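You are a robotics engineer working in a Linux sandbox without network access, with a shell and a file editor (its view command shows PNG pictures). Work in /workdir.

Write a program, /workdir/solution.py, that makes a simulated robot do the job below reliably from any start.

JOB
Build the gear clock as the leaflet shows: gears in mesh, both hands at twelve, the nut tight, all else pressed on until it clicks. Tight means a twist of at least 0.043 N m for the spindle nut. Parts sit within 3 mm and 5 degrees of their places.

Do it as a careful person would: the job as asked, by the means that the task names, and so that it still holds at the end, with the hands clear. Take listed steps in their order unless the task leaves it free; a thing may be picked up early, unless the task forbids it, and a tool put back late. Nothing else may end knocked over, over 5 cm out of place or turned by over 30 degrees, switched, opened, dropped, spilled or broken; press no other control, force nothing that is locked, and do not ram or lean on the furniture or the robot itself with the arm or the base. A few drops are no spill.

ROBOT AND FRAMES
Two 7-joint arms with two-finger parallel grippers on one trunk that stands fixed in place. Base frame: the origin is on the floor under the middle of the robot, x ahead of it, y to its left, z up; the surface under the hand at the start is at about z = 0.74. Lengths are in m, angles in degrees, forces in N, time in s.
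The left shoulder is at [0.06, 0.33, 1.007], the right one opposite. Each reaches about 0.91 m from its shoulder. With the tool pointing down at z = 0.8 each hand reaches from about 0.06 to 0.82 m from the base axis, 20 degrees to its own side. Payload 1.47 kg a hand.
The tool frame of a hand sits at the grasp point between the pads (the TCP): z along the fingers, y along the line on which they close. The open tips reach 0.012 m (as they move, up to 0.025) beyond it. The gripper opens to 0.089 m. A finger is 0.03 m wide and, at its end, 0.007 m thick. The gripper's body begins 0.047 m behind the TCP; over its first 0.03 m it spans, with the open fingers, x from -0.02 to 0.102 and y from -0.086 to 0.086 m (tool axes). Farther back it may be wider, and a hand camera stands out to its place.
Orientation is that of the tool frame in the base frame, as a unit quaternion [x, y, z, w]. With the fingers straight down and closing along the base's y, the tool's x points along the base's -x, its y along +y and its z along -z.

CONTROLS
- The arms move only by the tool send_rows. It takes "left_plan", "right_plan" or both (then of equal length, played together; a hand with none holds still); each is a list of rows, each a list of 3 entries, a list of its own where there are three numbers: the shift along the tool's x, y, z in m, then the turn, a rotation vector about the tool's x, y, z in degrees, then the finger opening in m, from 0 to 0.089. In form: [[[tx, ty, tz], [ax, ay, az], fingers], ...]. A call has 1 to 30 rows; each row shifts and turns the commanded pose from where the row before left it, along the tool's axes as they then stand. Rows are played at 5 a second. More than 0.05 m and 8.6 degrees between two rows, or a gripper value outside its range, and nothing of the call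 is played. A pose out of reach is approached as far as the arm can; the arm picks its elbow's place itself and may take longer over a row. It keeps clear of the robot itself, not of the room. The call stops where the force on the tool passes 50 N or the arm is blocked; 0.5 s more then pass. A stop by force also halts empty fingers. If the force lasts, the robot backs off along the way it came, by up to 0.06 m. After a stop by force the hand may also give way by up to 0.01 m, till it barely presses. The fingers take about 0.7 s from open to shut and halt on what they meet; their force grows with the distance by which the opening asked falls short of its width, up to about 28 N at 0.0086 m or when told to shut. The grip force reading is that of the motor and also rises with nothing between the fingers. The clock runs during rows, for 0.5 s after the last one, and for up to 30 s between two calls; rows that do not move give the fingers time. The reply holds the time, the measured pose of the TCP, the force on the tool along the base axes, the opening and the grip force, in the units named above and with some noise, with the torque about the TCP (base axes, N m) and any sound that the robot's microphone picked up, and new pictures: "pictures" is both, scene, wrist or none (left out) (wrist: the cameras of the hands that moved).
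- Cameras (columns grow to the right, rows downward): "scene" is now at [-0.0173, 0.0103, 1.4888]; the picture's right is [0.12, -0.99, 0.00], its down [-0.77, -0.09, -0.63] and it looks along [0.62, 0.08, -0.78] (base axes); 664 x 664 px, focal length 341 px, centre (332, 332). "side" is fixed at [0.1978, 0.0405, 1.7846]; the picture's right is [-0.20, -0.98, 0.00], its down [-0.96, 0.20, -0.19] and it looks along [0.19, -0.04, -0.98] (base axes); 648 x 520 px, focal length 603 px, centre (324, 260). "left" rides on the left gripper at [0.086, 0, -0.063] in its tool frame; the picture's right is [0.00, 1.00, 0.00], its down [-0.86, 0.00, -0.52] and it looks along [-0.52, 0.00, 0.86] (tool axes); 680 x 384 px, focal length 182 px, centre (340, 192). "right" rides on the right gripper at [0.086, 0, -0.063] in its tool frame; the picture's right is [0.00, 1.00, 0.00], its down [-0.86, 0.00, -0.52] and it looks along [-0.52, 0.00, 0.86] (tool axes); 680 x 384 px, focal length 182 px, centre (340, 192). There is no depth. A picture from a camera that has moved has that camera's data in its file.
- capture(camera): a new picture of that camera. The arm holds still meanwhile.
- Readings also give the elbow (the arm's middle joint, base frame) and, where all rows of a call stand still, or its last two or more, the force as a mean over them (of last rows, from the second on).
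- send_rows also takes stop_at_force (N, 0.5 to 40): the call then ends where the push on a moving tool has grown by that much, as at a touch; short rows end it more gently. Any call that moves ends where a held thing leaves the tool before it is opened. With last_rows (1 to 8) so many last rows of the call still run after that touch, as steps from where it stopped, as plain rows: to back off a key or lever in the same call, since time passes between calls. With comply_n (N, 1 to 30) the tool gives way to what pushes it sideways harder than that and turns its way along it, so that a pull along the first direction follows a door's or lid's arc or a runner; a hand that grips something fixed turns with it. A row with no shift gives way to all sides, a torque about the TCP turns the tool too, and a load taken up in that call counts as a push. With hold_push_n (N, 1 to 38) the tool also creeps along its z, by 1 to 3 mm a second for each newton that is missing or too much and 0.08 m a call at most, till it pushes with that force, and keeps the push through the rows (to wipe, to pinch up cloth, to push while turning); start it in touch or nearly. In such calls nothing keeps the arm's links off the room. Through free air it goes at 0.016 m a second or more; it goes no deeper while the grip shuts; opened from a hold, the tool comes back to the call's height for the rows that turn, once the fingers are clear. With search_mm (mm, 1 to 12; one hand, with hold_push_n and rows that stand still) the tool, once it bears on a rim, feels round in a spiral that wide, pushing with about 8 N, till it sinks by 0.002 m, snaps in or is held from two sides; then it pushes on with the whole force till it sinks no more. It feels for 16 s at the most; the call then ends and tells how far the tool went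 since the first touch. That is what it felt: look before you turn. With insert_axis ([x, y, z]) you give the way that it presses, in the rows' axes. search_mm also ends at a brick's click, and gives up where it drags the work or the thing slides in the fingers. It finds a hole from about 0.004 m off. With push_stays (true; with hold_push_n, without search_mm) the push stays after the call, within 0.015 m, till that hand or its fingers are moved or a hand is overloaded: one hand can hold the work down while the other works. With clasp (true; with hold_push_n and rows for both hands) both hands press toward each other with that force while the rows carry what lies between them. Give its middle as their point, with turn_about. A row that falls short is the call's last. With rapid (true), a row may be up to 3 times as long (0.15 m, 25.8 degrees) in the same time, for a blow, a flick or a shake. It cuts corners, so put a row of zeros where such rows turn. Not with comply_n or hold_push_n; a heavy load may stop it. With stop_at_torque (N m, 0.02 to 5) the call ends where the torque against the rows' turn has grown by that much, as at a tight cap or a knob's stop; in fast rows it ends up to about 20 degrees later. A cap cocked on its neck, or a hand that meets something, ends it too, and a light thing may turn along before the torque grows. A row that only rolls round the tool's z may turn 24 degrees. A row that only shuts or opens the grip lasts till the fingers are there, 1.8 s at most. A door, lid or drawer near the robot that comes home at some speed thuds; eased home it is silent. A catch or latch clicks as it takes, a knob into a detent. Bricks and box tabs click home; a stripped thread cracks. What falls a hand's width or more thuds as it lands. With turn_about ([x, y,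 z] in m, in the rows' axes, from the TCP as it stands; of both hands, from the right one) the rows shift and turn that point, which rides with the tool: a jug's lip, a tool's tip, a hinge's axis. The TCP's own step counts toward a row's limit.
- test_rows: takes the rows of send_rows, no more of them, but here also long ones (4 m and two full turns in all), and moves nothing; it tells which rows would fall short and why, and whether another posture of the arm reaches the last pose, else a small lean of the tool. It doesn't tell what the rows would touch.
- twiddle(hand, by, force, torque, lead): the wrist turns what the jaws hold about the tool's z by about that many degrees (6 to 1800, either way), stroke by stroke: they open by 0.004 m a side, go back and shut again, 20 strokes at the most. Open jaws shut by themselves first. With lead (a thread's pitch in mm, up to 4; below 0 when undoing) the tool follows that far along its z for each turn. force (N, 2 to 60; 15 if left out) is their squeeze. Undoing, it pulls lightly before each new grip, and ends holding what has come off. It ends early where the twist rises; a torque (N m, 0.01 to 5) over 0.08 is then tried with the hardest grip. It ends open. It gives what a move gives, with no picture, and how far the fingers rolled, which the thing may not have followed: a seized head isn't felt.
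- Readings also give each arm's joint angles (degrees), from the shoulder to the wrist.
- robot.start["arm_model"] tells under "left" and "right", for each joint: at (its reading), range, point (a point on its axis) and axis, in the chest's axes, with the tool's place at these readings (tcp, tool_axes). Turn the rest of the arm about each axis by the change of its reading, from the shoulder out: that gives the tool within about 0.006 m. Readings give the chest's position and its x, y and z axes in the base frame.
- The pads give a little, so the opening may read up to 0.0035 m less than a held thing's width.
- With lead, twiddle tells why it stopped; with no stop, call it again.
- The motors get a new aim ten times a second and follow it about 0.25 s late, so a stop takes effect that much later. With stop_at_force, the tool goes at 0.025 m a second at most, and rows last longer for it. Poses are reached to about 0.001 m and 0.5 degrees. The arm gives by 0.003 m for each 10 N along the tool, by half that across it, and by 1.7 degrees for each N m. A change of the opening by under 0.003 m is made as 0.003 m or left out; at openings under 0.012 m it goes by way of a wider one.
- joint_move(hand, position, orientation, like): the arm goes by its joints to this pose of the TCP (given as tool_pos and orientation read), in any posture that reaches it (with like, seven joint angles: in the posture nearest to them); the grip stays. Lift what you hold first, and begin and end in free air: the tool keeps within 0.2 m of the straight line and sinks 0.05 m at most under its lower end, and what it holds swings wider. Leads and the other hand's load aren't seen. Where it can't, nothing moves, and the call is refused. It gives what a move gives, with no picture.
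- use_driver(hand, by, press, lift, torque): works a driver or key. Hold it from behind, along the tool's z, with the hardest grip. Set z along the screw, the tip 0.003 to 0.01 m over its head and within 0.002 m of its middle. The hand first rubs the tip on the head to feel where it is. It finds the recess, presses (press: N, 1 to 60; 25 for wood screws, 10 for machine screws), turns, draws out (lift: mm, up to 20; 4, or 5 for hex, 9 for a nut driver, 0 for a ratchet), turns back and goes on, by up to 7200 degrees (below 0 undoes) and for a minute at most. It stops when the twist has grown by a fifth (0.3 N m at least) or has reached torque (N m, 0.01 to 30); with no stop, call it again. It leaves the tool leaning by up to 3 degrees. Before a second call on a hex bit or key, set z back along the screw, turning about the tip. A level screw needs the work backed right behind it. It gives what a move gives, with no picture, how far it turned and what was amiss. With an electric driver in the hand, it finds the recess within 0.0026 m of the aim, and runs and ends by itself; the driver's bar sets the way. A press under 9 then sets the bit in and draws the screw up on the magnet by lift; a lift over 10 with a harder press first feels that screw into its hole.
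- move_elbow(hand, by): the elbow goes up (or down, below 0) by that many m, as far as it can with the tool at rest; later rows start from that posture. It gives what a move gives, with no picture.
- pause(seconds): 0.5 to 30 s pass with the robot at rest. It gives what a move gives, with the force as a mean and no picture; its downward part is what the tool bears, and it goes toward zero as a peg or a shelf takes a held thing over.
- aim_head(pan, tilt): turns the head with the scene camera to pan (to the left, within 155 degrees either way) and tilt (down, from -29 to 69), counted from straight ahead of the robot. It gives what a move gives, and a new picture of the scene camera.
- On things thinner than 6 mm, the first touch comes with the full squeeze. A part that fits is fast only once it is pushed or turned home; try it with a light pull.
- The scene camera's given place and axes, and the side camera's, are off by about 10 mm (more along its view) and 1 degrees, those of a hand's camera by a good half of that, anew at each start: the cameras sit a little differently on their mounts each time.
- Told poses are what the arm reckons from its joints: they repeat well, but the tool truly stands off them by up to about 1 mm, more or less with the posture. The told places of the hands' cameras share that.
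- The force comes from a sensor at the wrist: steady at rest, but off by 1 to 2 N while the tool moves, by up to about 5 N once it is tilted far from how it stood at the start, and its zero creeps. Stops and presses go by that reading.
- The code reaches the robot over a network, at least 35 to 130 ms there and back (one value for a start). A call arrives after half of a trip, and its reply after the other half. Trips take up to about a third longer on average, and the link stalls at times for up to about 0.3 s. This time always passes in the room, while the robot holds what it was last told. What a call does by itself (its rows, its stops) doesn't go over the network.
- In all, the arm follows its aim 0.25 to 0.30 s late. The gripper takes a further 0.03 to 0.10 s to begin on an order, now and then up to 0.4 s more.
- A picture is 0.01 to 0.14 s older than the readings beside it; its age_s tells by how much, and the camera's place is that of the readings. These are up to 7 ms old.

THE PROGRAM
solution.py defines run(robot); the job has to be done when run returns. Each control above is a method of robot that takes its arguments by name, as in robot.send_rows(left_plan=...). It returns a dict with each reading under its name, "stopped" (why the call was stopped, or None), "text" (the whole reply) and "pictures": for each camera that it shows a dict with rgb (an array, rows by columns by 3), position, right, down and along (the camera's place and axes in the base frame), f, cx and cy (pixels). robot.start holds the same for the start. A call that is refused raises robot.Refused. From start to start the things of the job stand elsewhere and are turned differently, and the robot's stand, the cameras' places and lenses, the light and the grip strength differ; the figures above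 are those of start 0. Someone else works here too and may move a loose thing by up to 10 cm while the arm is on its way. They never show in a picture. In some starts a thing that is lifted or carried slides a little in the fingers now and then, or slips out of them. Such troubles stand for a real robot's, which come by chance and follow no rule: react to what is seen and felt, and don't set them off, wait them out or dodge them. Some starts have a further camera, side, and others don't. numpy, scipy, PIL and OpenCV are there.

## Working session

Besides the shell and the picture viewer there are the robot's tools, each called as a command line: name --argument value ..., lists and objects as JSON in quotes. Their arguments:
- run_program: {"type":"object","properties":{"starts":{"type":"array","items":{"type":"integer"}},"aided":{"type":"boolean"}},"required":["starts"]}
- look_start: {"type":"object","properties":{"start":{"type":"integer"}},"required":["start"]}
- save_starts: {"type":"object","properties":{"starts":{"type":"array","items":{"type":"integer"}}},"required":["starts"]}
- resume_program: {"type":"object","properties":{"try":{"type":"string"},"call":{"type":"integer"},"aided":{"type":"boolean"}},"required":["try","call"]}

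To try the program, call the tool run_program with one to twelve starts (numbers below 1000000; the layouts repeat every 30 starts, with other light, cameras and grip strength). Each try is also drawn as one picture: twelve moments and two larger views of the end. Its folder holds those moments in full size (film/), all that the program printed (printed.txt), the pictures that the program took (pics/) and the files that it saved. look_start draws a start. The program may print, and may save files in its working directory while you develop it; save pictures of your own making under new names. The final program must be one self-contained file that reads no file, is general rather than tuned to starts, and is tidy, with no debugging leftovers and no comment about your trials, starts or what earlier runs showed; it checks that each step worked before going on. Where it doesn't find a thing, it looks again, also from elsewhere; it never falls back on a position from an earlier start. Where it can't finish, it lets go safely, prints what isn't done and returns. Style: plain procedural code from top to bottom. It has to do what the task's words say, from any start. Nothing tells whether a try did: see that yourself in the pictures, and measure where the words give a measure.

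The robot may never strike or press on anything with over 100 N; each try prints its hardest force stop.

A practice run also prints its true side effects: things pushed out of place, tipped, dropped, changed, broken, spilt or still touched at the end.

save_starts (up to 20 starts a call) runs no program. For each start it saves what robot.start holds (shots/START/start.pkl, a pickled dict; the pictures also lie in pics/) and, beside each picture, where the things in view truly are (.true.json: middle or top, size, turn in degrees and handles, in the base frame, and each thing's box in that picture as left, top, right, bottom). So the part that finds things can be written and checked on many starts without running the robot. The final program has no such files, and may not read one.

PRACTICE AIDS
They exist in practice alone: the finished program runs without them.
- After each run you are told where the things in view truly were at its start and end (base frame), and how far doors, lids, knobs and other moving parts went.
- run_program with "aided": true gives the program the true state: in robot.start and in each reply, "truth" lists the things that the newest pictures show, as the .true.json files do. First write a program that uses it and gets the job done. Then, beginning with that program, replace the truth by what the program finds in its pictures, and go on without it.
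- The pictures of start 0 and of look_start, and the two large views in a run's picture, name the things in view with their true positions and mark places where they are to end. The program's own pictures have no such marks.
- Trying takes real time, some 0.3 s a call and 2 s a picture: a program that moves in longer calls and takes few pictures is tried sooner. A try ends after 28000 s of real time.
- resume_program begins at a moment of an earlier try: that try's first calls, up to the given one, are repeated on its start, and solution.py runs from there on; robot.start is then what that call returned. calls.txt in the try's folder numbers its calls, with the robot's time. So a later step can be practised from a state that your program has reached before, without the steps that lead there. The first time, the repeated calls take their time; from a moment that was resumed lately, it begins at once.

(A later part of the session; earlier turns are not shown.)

View /workdir/dev/s.png

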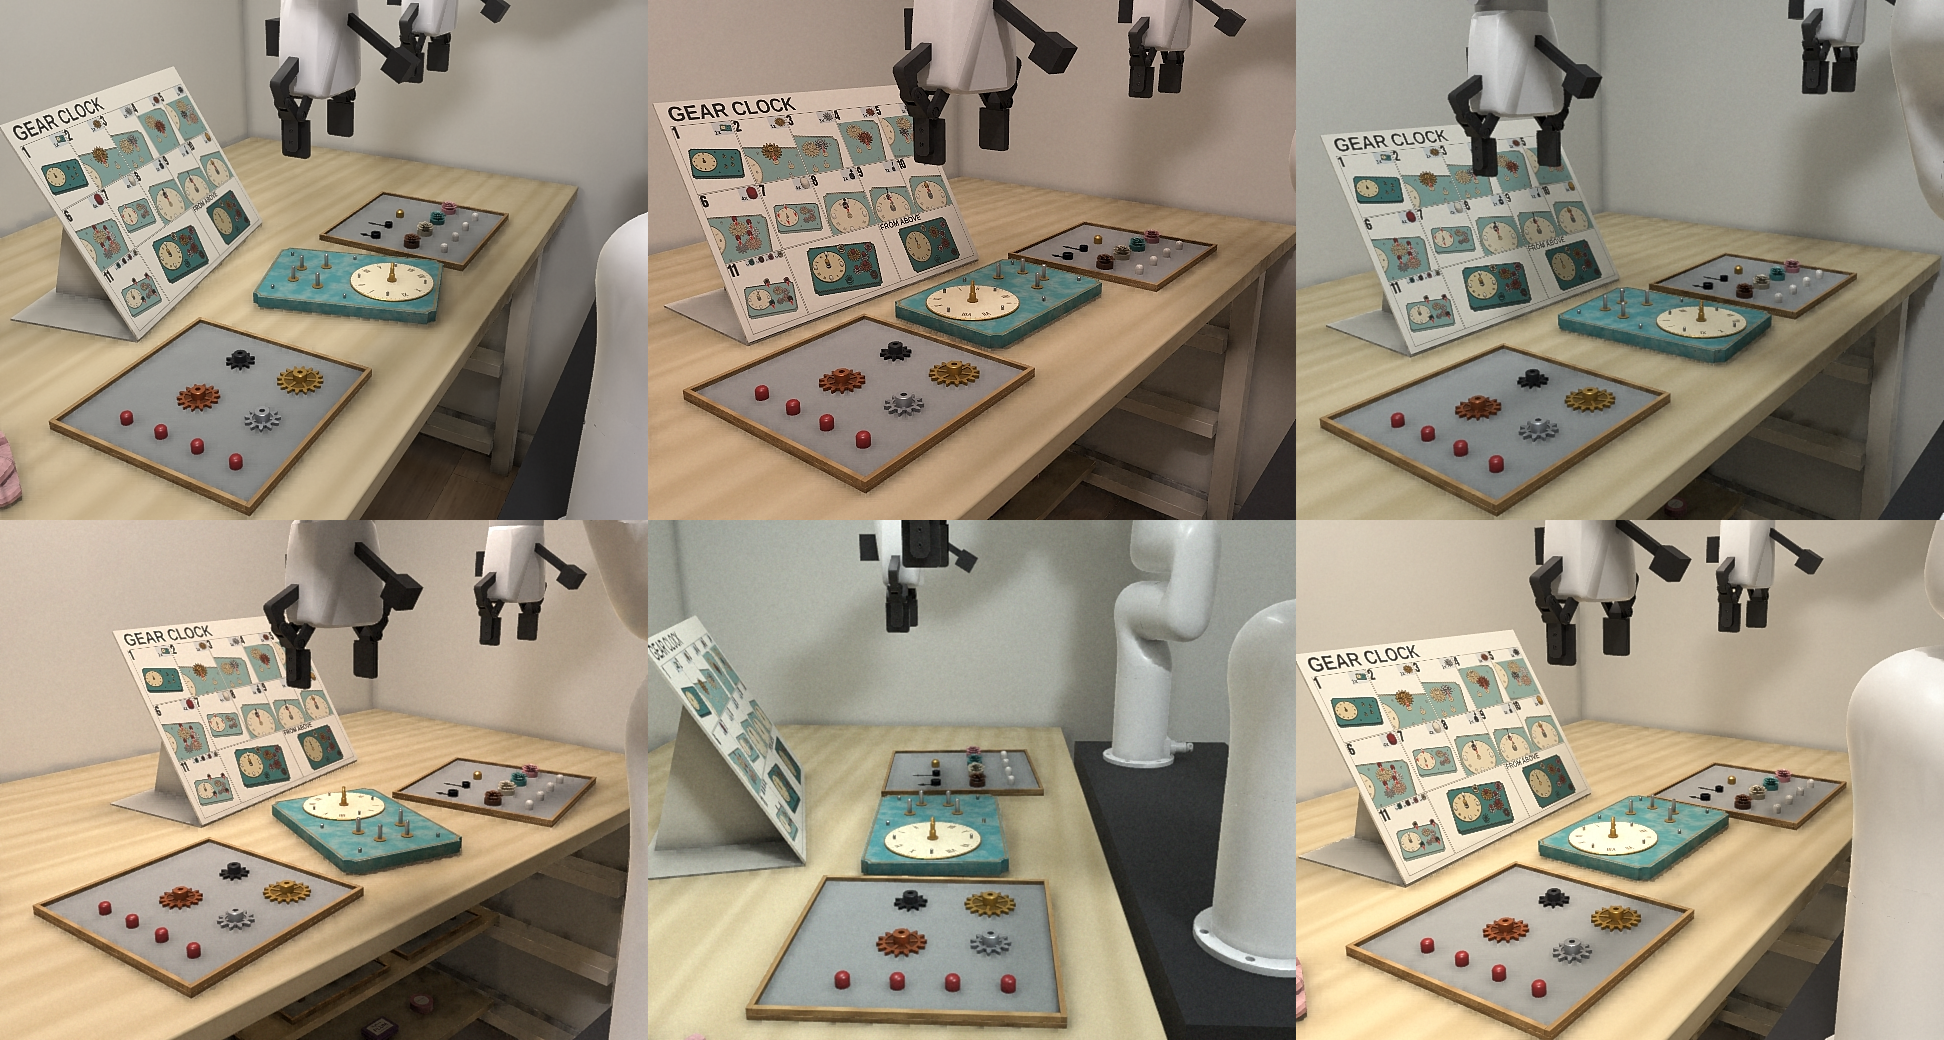

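```bash
cd /workdir; cat > dev/base.py <<'E'
import numpy as np, pickle, time
from scipy.spatial.transform import Rotation as Rot
DOWN = np.array([[-1.,0,0],[0,1,0],[0,0,-1]])
def rz(d): return Rot.from_euler('z',d,degrees=True).as_matrix()
def ry(d): return Rot.from_euler('y',d,degrees=True).as_matrix()
def rx(d): return Rot.from_euler('x',d,degrees=True).as_matrix()
S={}
LOG=[]
def pose(h):
    r=S['r']; return np.array(r[h+'_tool_pos']), Rot.from_quat(r[h+'_orientation']).as_matrix()
def rows_to(p0,R0,p1,R1,g,step=0.045,turn=8.0,nmin=1):
    rv=Rot.from_matrix(R0.T@R1).as_rotvec()
    n=max(nmin,int(np.ceil(np.linalg.norm(p1-p0)/step)),int(np.ceil(np.degrees(np.linalg.norm(rv))/turn)))
    rows=[];R=R0
    for i in range(n):
        rows.append([list(R.T@(p1-p0)/n),list(np.degrees(rv/n)),g])
        R=R@Rot.from_rotvec(rv/n).as_matrix()
    return rows
def send(h,rows,**k):
    r=S['robot'].send_rows(**{h+'_plan':rows},**k); S['r']=r
    return r
def move(h,p,R,g=None,step=0.045,**k):
    if g is None: g=S[h+'g']
    S[h+'g']=g
    p0,R0=pose(h)
    rows=rows_to(p0,R0,np.array(p,float),R,g,step)
    while rows:
        r=send(h,rows[:30],**k); rows=rows[30:]
        if r['stopped']: print('STOPPED',r['stopped']); break
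    p1,R1=pose(h)
    print('move',h,np.round(p,4),'err',np.round((p1-p)*1000,2),np.round(Rot.from_matrix(R1@R.T).as_rotvec(degrees=True),2),'t',r['clock'],'F',r[h+'_force'],'gap',r[h+'_finger_gap'],r[h+'_finger_force'])
    return r
def snap(cam,tag=''):
    r=S['robot'].capture(camera=cam)
    for k,v in r.items():
        if k!='pictures': S['r'][k]=v
    LOG.append((tag,cam,r))
    return r['pictures'][cam]
def init(robot):
    S['robot']=robot; S['r']=dict(robot.start)
    for h in('left','right'): S[h+'g']=min(0.089,robot.start[h+'_finger_gap'])
def dump(name='log.pkl'):
    pickle.dump(LOG,open(name,'wb'))
E
cat > dev/e1.py <<'E'
def run(robot):
    init(robot)
    print([m for m in dir(robot) if not m.startswith('_')])
    print(robot.start.get('truth'))
    move('right',[0.35,-0.3,1.0],DOWN)
    up=np.array([0.49,0,0.87]); nrm=np.array([-0.87,0,0.49])
    R=ry(-29)@DOWN
    print(R)
    for s in (0.27,0.18,0.11):
        for y in (0.29,0.16,0.02):
            cam=np.array([0.60,y,0.74])+up*s+nrm*0.15
            move('left',cam-R@np.array([0.086,0,-0.063]),R)
            snap('left','leaf')
    print(S['r']['text'])
    move('left',[0.42,0.09,0.95],DOWN)
    for p in ([0.52,0.08,0.86],[0.47,0.08,0.84],[0.41,0.09,0.84],[0.42,0.28,0.82],[0.49,0.28,0.80],[0.46,0.40,0.80]):
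        move('left',p,DOWN); snap('left','part')
    move('left',[0.35,0.35,1.0],DOWN)
    for p in ([0.50,-0.2,0.9],[0.52,-0.17,0.80],[0.46,-0.17,0.80],[0.44,-0.28,0.80],[0.40,-0.2,0.80]):
        move('right',p,DOWN); snap('right','part')
    print(S['r'].get('truth'))
    dump()
E
cat dev/base.py dev/e1.py > solution.py
```

```text
(no output)
```

run_program --starts '[0]' --aided true

```text
start 0: the program ran to its end; ended at 38 s after 43 calls; force stops 0; side effects: none; picture: runs/003_start0/film.png
truly, at the start (base frame, m): clock plaque middle [0.419, 0.086, 0.764], turned 174.0 degrees; brass gear middle [0.368, 0.277, 0.752], turned 22.0 degrees; silver gear middle [0.366, 0.357, 0.752], turned -13.0 degrees; copper gear middle [0.448, 0.359, 0.752], turned 8.0 degrees; black gear middle [0.45, 0.277, 0.752], turned -20.0 degrees; red axle cap middle [0.35, 0.427, 0.752], turned -90.0 degrees; red axle cap middle [0.396, 0.427, 0.752], turned -90.0 degrees; red axle cap middle [0.442, 0.427, 0.752], turned -90.0 degrees; red axle cap middle [0.488, 0.427, 0.752], turned -90.0 degrees; hour pearl middle [0.366, -0.136, 0.753], turned -97.0 degrees; hour pearl middle [0.36, -0.188, 0.753], turned -97.0 degrees; hour pearl middle [0.354, -0.239, 0.753], turned -97.0 degrees; hour pearl middle [0.348, -0.291, 0.753], turned -97.0 degrees; cream rose stud middle [0.413, -0.196, 0.756], turned -97.0 degrees; pink rose stud middle [0.4, -0.311, 0.756], turned -97.0 degrees; brown rose stud middle [0.42, -0.138, 0.756], turned -97.0 degrees
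truly, at the end (base frame, m): clock plaque middle [0.419, 0.086, 0.764], turned 174.0 degrees; brass gear middle [0.368, 0.277, 0.752], turned 22.0 degrees; silver gear middle [0.366, 0.357, 0.752], turned -13.0 degrees; copper gear middle [0.448, 0.359, 0.752], turned 8.0 degrees; black gear middle [0.45, 0.277, 0.752], turned -20.0 degrees; red axle cap middle [0.35, 0.427, 0.752], turned -90.0 degrees; red axle cap middle [0.396, 0.427, 0.752], turned -90.0 degrees; red axle cap middle [0.442, 0.427, 0.752], turned -90.0 degrees; red axle cap middle [0.488, 0.427, 0.752], turned -90.0 degrees; hour pearl middle [0.366, -0.136, 0.753], turned -97.0 degrees; hour pearl middle [0.36, -0.188, 0.753], turned -97.0 degrees; hour pearl middle [0.354, -0.239, 0.753], turned -97.0 degrees; hour pearl middle [0.348, -0.291, 0.753], turned -97.0 degrees; cream rose stud middle [0.413, -0.196, 0.756], turned -97.0 degrees; pink rose stud middle [0.4, -0.311, 0.756], turned -97.0 degrees; brown rose stud middle [0.42, -0.138, 0.756], turned -97.0 degrees
] err [-1.   0.1  0.1] [ 0.11 -0.11  0.  ] t 36.7 F [0.1, 0.1, -0.2] gap 0.0889 0.0
move right [ 0.4 -0.2  0.8] err [ 0.1  0.4 -0.4] [-0.11  0.    0.  ] t 37.9 F [0.0, 0.1, -0.2] gap 0.0889 0.1
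[{'name': 'clock plaque', 'centre': [0.419, 0.086, 0.764], 'size': [0.25, 0.17, 0.049], 'yaw': 174.0, 'tilt': 0, 'foot_top_z': [0.74, 0.789]}, {'name': 'brass gear', 'centre': [0.368, 0.277, 0.752], 'size': [0.053, 0.053, 0.013], 'yaw': 22.0, 'tilt': 0, 'foot_top_z': [0.746, 0.759]}, {'name': 'silver gear', 'centre': [0.366, 0.357, 0.752], 'size': [0.038, 0.038, 0.013], 'yaw': -13.0, 'tilt': 0, 'foot_top_z': [0.746, 0.759]}, {'name': 'copper gear', 'centre': [0.448, 0.359, 0.752], 'size': [0.047, 0.046, 0.013], 'yaw': 8.0, 'tilt': 0, 'foot_top_z': [0.746, 0.759]}, {'name': 'black gear', 'centre': [0.45, 0.277, 0.752], 'size': [0.035, 0.034, 0.013], 'yaw': -20.0, 'tilt': 0, 'foot_top_z': [0.746, 0.759]}, {'name': 'red axle cap', 'centre': [0.35, 0.427, 0.752], 'size': [0.013, 0.013, 0.012], 'yaw': -90.0, 'tilt': 0, 'foot_top_z': [0.746, 0.758]}, {'name': 'red axle cap', 'centre': [0.396, 0.427, 0.752], 'size': [0.013, 0.013, 0.012], 'yaw': -90.0, 'tilt': 0, 'foot_top_z': [0.746, 0.758]}, {'name': 'red axle cap', 'centre': [0.442, 0.427, 0.752], 'size': [0.013, 0.013, 0.012], 'yaw': -90.0, 'tilt': 0, 'foot_top_z': [0.746, 0.758]}, {'name': 'red axle cap', 'centre': [0.488, 0.427, 0.752], 'size': [0.013, 0.013, 0.012], 'yaw': -90.0, 'tilt': 0, 'foot_top_z': [0.746, 0.758]}, {'name': 'hour pearl', 'centre': [0.366, -0.136, 0.753], 'size': [0.012, 0.012, 0.014], 'yaw': -97.0, 'tilt': 0, 'foot_top_z': [0.746, 0.76]}, {'name': 'hour pearl', 'centre': [0.36, -0.188, 0.753], 'size': [0.012, 0.012, 0.014], 'yaw': -97.0, 'tilt': 0, 'foot_top_z': [0.746, 0.76]}, {'name': 'hour pearl', 'centre': [0.354, -0.239, 0.753], 'size': [0.012, 0.012, 0.014], 'yaw': -97.0, 'tilt': 0, 'foot_top_z': [0.746, 0.76]}, {'name': 'hour pearl', 'centre': [0.348, -0.291, 0.753], 'size': [0.012, 0.012, 0.014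], 'yaw': -97.0, 'tilt': 0, 'foot_top_z': [0.746, 0.76]}, {'name': 'cream rose stud', 'centre': [0.413, -0.196, 0.756], 'size': [0.029, 0.029, 0.021], 'yaw': -97.0, 'tilt': 0, 'foot_top_z': [0.746, 0.766]}, {'name': 'pink rose stud', 'centre': [0.4, -0.311, 0.756], 'size': [0.029, 0.029, 0.021], 'yaw': -97.0, 'tilt': 0, 'foot_top_z': [0.746, 0.766]}, {'name': 'brown rose stud', 'centre': [0.42, -0.138, 0.756], 'size': [0.029, 0.029, 0.021], 'yaw': -97.0, 'tilt': 0, 'foot_top_z': [0.746, 0.766]}]
```

```bash
cd /workdir; ls -R runs/003_start0 | head -70; cut -c1-260 runs/003_start0/printed.txt; head -20 runs/003_start0/calls.txt | cut -c1-300; ls
```

```text
runs/003_start0:
calls.txt
film
film.png
log.pkl
pics
printed.txt
solution.py

runs/003_start0/film:
00_0s.png
01_6s.png
02_6s.png
03_11s.png
04_16s.png
05_22s.png
06_22s.png
07_27s.png
08_33s.png
09_38s.png
10_38s.png
11_38s.png

runs/003_start0/pics:
000_left.json
000_left.png
000_right.json
000_right.png
000_scene.json
000_scene.png
000_side.json
000_side.png
003_left.json
003_left.png
006_left.json
006_left.png
008_left.json
008_left.png
010_left.json
010_left.png
013_left.json
013_left.png
015_left.json
015_left.png
017_left.json
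017_left.png
020_left.json
020_left.png
022_left.json
022_left.png
026_left.json
026_left.png
028_left.json
028_left.png
030_left.json
030_left.png
032_left.json
032_left.png
035_left.json
035_left.png
037_left.json
037_left.png
041_right.json
041_right.png
043_right.json
043_right.png
045_right.json
045_right.png
047_right.json
047_right.png
['Refused', 'start']
[{'name': 'clock plaque', 'centre': [0.419, 0.086, 0.764], 'size': [0.25, 0.17, 0.049], 'yaw': 174.0, 'tilt': 0, 'foot_top_z': [0.74, 0.789]}, {'name': 'brass gear', 'centre': [0.368, 0.277, 0.752], 'size': [0.053, 0.053, 0.013], 'yaw': 22.0, 'tilt': 0, 'foot_
move right [ 0.35 -0.3   1.  ] err [-0.9  0.  -0.1] [ 0.23 -0.34  0.  ] t 1.8 F [0.1, -0.1, 0.3] gap 0.0889 0.0
[[-0.87461971  0.          0.48480962]
 [ 0.          1.          0.        ]
 [-0.48480962  0.         -0.87461971]]
move left [0.7076 0.29   1.035 ] err [ 0.84 -0.8   0.31] [-0.22  0.04 -0.06] t 3.6 F [-0.2, 0.1, 0.1] gap 0.0889 0.1
move left [0.7076 0.16   1.035 ] err [-0.76  1.   -0.99] [ 0.14  0.04 -0.08] t 5.7 F [0.2, -0.3, -0.5] gap 0.0889 0.0
move left [0.7076 0.02   1.035 ] err [ 0.24  0.2  -0.39] [ 0.14  0.04 -0.08] t 7.4 F [0.0, -0.2, -0.6] gap 0.0889 0.1
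move left [0.6635 0.29   0.9567] err [-0.76  1.    0.01] [0.08 0.04 0.14] t 9.6 F [0.5, 0.3, -0.6] gap 0.0889 0.1
move left [0.6635 0.16   0.9567] err [ 0.04 -2.1   0.31] [-0.11 -0.07 -0.03] t 11.1 F [-0.1, -0.2, -0.5] gap 0.0889 0.1
move left [0.6635 0.02   0.9567] err [-0.16 -0.6  -0.29] [-0.03  0.04  0.11] t 12.8 F [-0.1, 0.0, -1.0] gap 0.0889 0.0
move left [0.6292 0.29   0.8958] err [0.54 0.2  0.51] [-0.19 -0.07 -0.17] t 14.9 F [0.0, -0.9, -0.7] gap 0.0889 0.0
move left [0.6292 0.16   0.8958] err [ 0.44  0.8  -0.39] [ 0.25  0.04 -0.05] t 16.4 F [0.3, -0.2, -0.2] gap 0.0889 0.0
move left [0.6292 0.02   0.8958] err [ 0.34 -0.2  -0.29] [ 0.14  0.04 -0.08] t 18.0 F [0.0, -0.6, -0.4] gap 0.0889 0.0
taken
move left [0.42 0.09 0.95] err [-0.6 -0.7 -0.3] [-0.34 -0.34  0.11] t 20.7 F [0.0, -0.1, -0.1] gap 0.0889 0.1
move left [0.52 0.08 0.86] err [0.5 0.2 0.1] [0.11 0.11 0.  ] t 22.1 F [0.3, -0.1, 0.4] gap 0.0889 0.1
move left [0.47 0.08 0.84] err [-0.2 -0.4 -0.5] [ 0.11 -0.11  0.  ] t 23.2 F [-0.4, 0.2, -0.2] gap 0.0889 0.0
move left [0.41 0.09 0.84] err [-0.9  0.4 -0.4] [ 0.11 -0.11  0.  ] t 24.4 F [-0.2, 0.1, -0.1] gap 0.0889 0.2
move left [0.42 0.28 0.82] err [ 0.   0.7 -0.5] [-0.23  0.23 -0.11] t 26.1 F [0.2, -0.1, -0.7] gap 0.0889 0.0
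move left [0.49 0.28 0.8 ] err [ 1.  -0.7  0.4] [-0.11  0.23 -0.11] t 27.2 F [0.5, 0.1, -0.1] gap 0.0889 0.1
move left [0.46 0.4  0.8 ] err [-0.9 -0.5  0.9] [ 0.34 -0.23  0.23] t 28.9 F [0.1, -0.6, -0.4] gap 0.0889 0.0
move left [0.35 0.35 1.  ] err [-0.5  1.4 -0.3] [ 0.   -0.23  0.23] t 30.9 F [0.0, 0.0, -0.3] gap 0.0889 0.0
move right [ 0.5 -0.2  0.9] err [ 0.2  0.8 -0.2] [ 0.11  0.   -0.11] t 32.8 F [-0.1, 0.1, -0.1] gap 0.0889 0.0
move right [ 0.52 -0.17  0.8 ] err [-0.4 -1.6 -0.6] [-0.11  0.23 -0.11] t 34.1 F [-0.2, 0.4, 0.1] gap 0.0889 0.1
move right [ 0.46 -0.17  0.8 ] err [ 0.2  0.  -0.3] [ 0.   -0.11  0.34] t 35.3 F [-0.1, 0.4, -0.3] gap 0.0889 0.0
move right [ 0.44 -0.28  0.8 ] err [-1.   0.1  0.1] [ 0.11 -0.11  0.  ] t 36.7 F [0.1, 0.1, -0.2] gap 0.0889 0.0
move right [ 0.4 -0.2  0.8] err [ 0.1  0.4 -0.4] [-0.11  0.    0.  ] t 37.9 F [0.0, 0.1, -0.2] gap 0.0889 0.1
[{'name': 'clock plaque', 'centre': [0.419, 0.086, 0.764], 'size': [0.25, 0.17, 0.049], 'yaw': 174.0, 'tilt': 0, 'foot_top_z': [0.74, 0.789]}, {'name': 'brass gear', 'centre': [0.368, 0.277, 0.752], 'size': [0.053, 0.053, 0.013], 'yaw': 22.0, 'tilt': 0, 'foot_
1 1.8 s send_rows
2 3.6 s send_rows
3 3.7 s capture
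4 5.7 s send_rows
5 5.8 s capture
6 7.4 s send_rows
7 7.5 s capture
8 9.6 s send_rows
9 9.8 s capture
10 11.1 s send_rows
11 11.2 s capture
12 12.8 s send_rows
13 12.9 s capture
14 14.9 s send_rows
15 15.0 s capture
16 16.4 s send_rows
17 16.5 s capture
18 18.0 s send_rows
19 18.1 s capture
20 20.7 s send_rows
dev
pics
runs
shots
solution.py
start0
```

```bash
cd /workdir; cat > dev/leaf.py <<'E'
import pickle,cv2,numpy as np
L=pickle.load(open('runs/003_start0/log.pkl','rb'))
P=[r['pictures'][c] for t,c,r in L if t=='leaf']
up=np.array([0.49,0,0.87]); up/=np.linalg.norm(up)
def rect(p,res=0.00025):
    ys=np.arange(0.39,-0.08,-res); ss=np.arange(0.34,-0.01,-res)
    Y,Sx=np.meshgrid(ys,ss)
    X=np.array([0.60,0,0.74])+Sx[...,None]*up+Y[...,None]*np.array([0,1,0])
    d=X-p['position']; z=d@p['along']
    u=d@p['right']/z*p['f']+p['cx']; v=d@p['down']/z*p['f']+p['cy']
    return cv2.remap(p['rgb'][:,:,::-1],u.astype('f4'),v.astype('f4'),cv2.INTER_LANCZOS4)
for i,p in enumerate(P): cv2.imwrite(f'dev/leaf{i}.png',rect(p))
E
python3 dev/leaf.py
```

```text
(no output)
```

View /workdir/dev/leaf1.png

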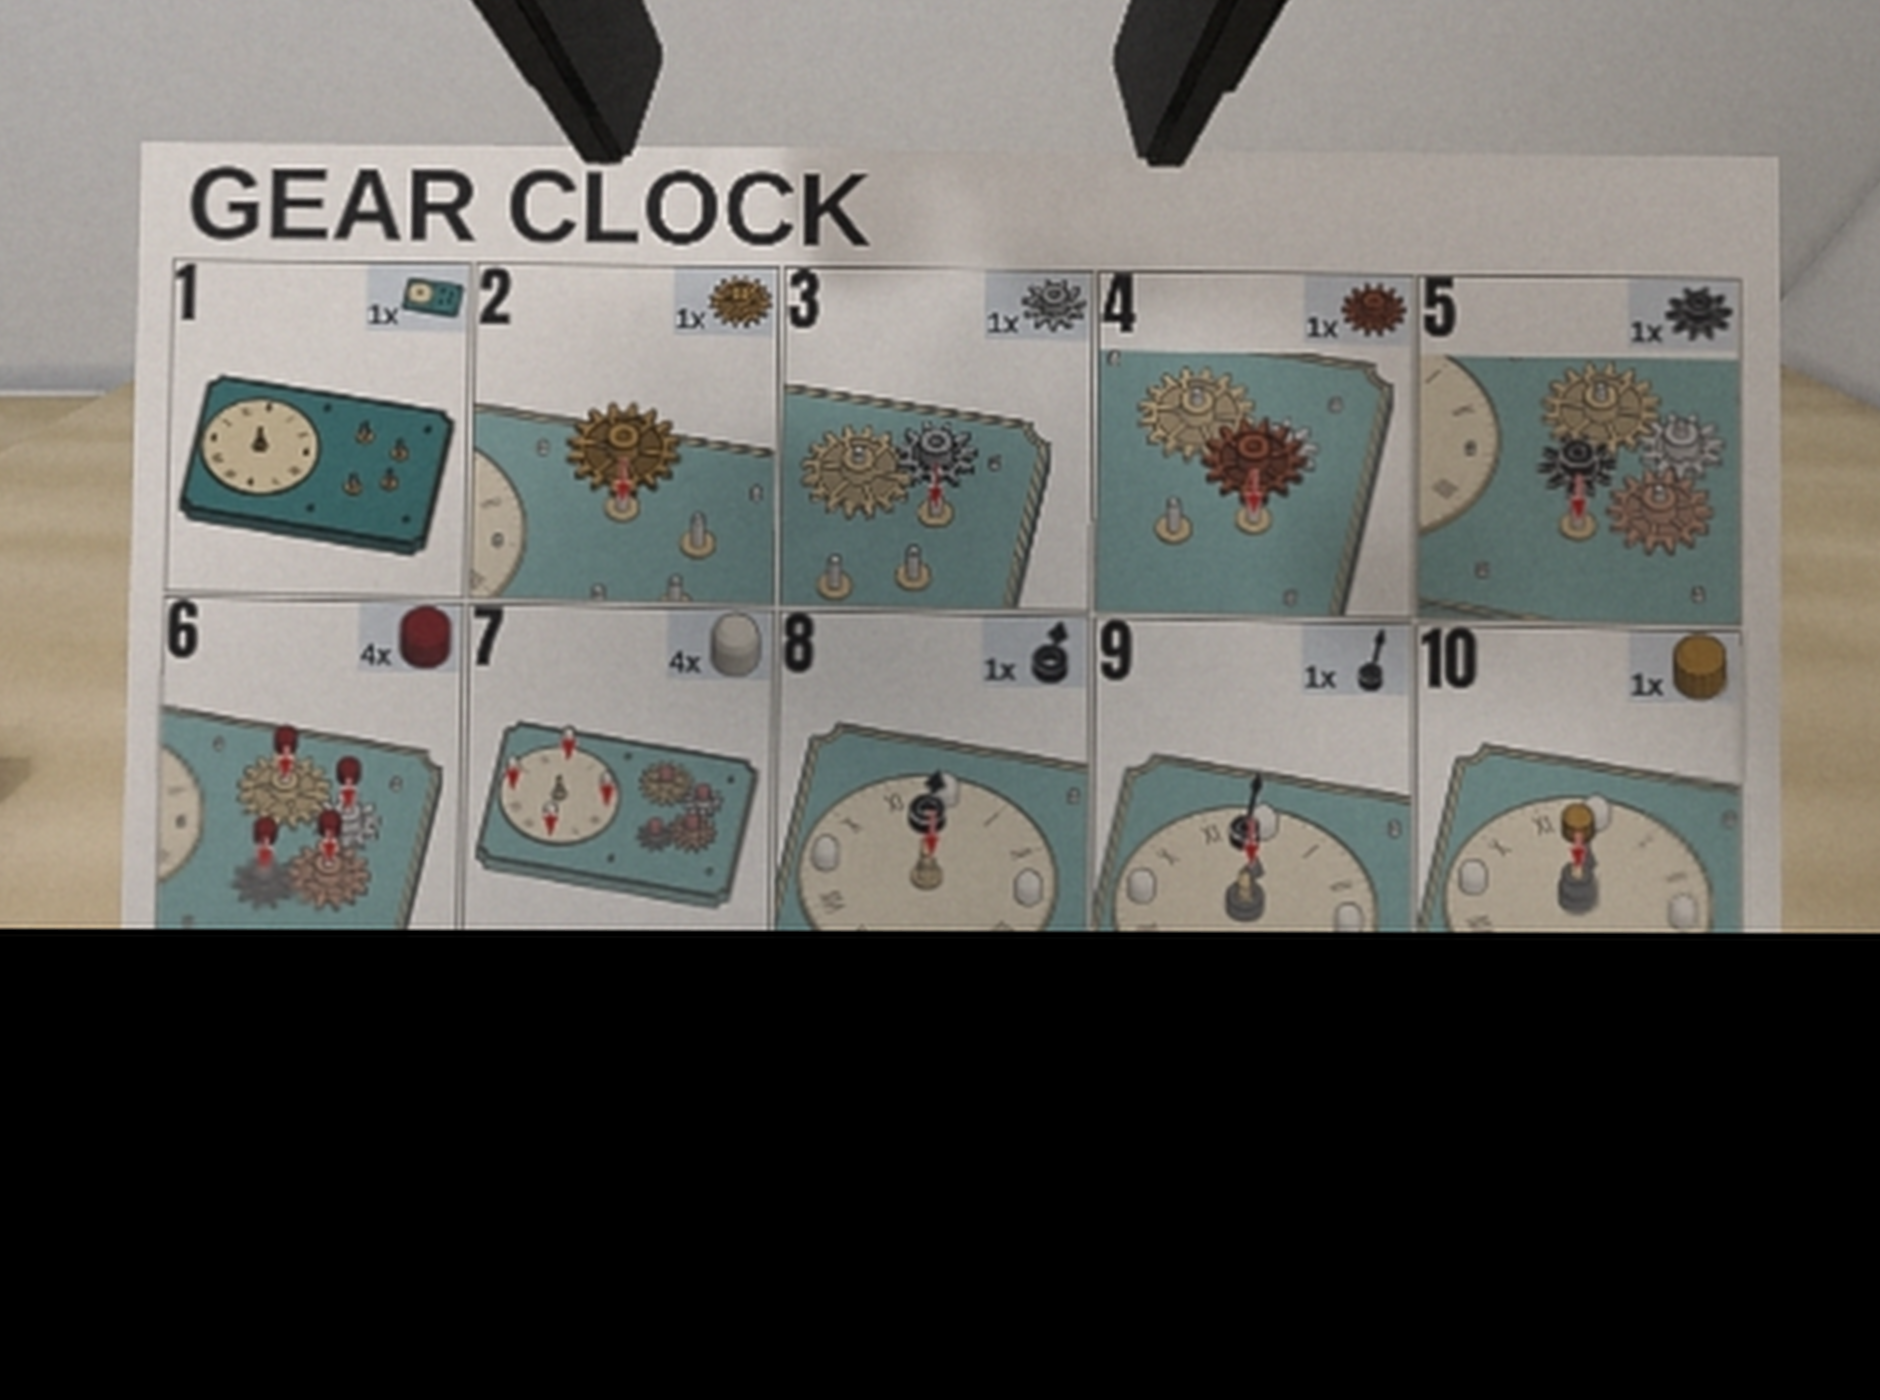

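View /workdir/dev/leaf7.png

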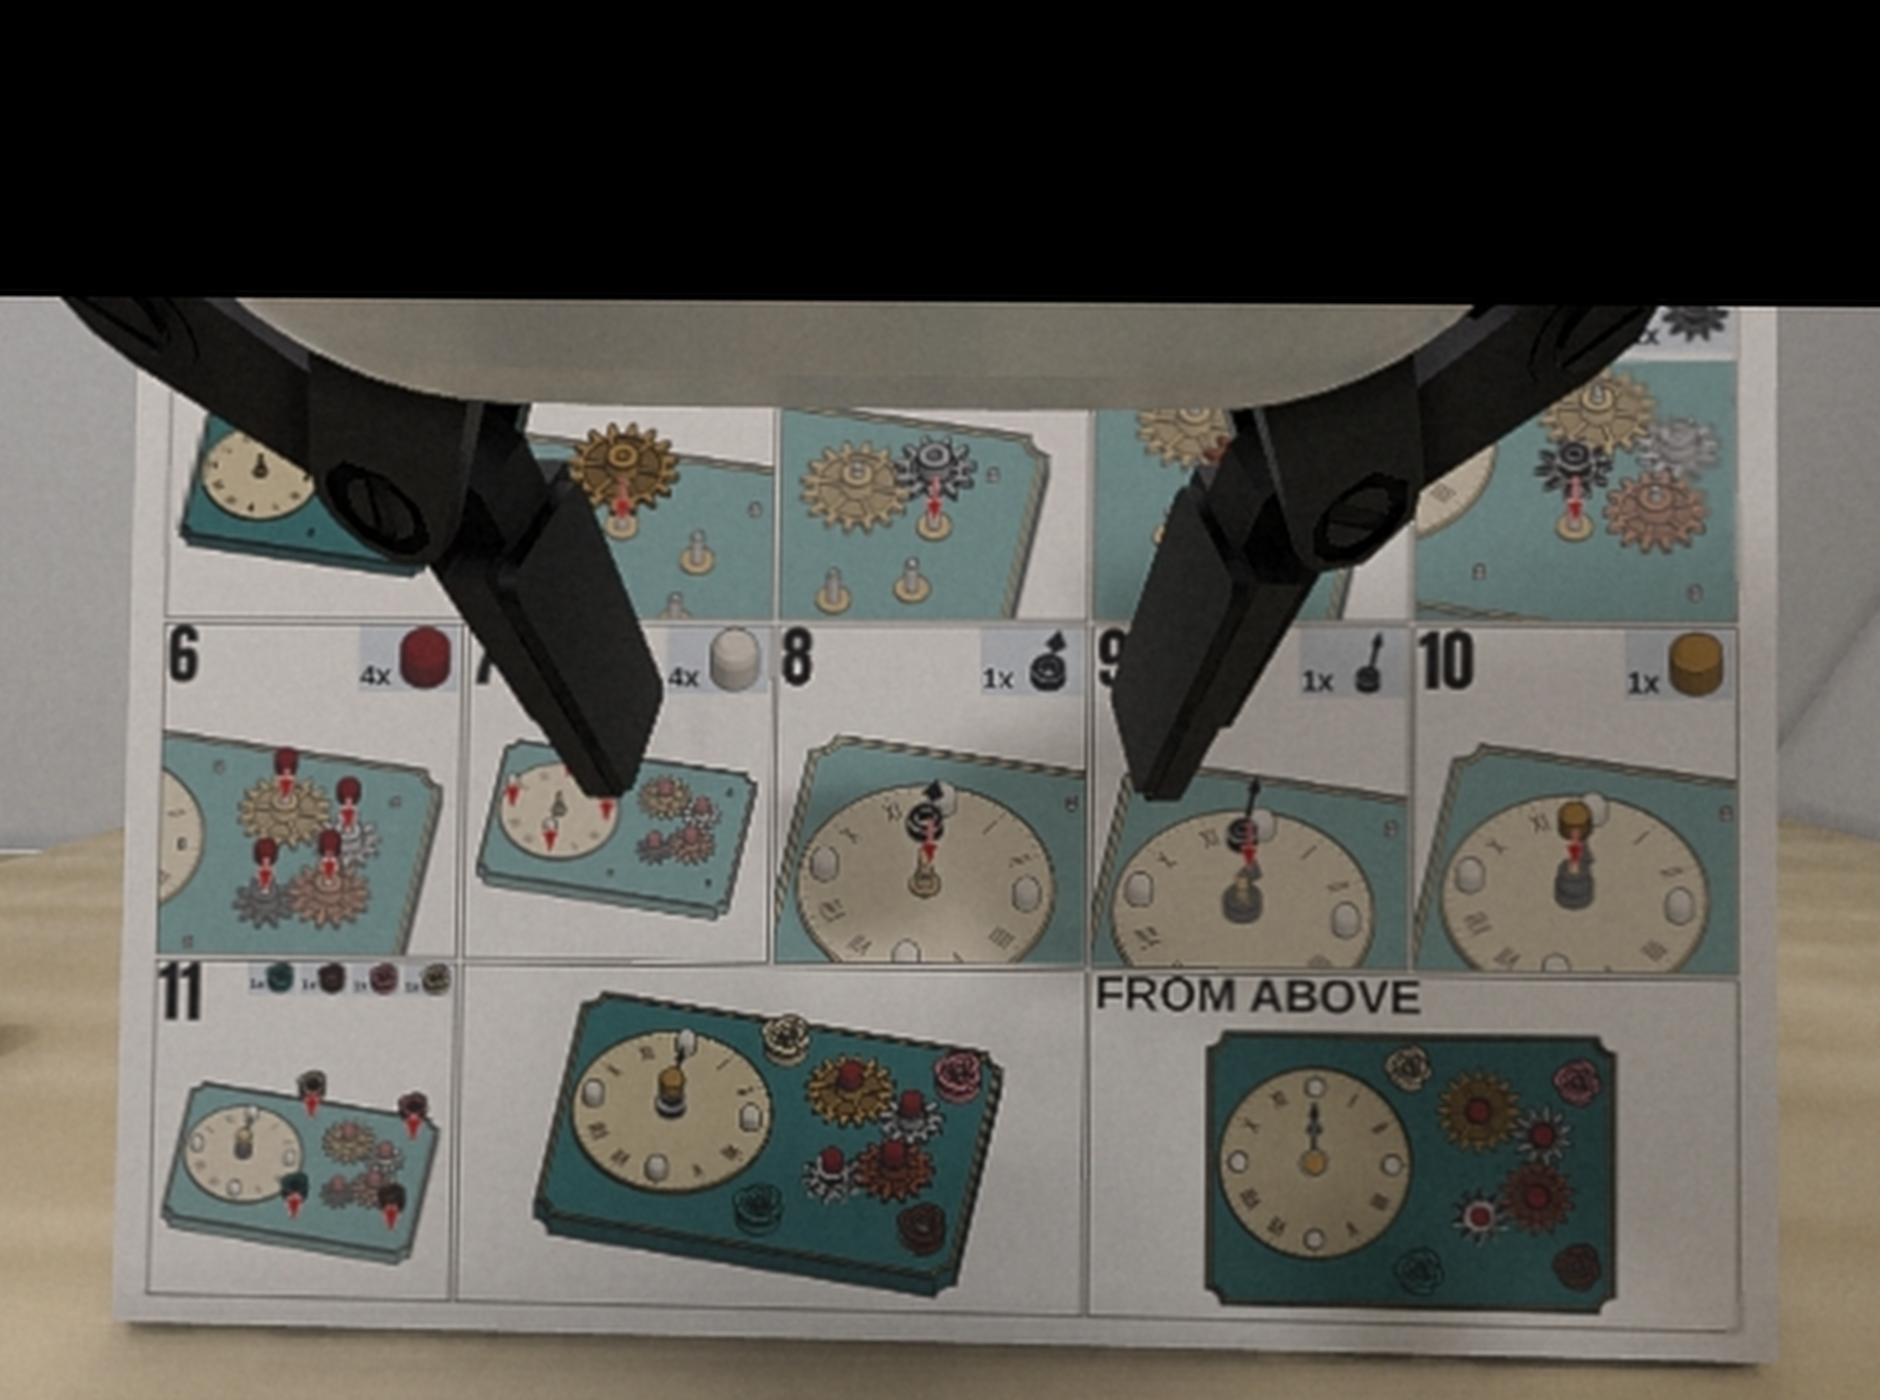

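```bash
cd /workdir; python3 -c "
import pickle,cv2,numpy as np
L=pickle.load(open('runs/003_start0/log.pkl','rb'))
P=[r['pictures'][c]['rgb'][::-1,::-1,::-1] for t,c,r in L if t=='part']
def z(im,x0,x1,y0,y1,s=3): return cv2.resize(im[y0:y1,x0:x1],None,fx=s,fy=s,interpolation=cv2.INTER_CUBIC)
cv2.imwrite('dev/a.png',np.vstack([np.hstack([z(P[0],180,500,130,384),z(P[2],180,500,130,384)]),np.hstack([z(P[3],140,460,130,384),z(P[4],140,460,130,384)])]))
cv2.imwrite('dev/b.png',np.vstack([np.hstack([z(P[5],180,500,130,384),z(P[7],180,500,130,384)]),np.hstack([z(P[8],180,500,130,384),z(P[9],180,500,130,384)])]))
print(L[3][2]['text'], L[3][2].keys())
"
```

```text
taken dict_keys(['stopped', 'text', 'taken', 'truth', 'pictures'])
```

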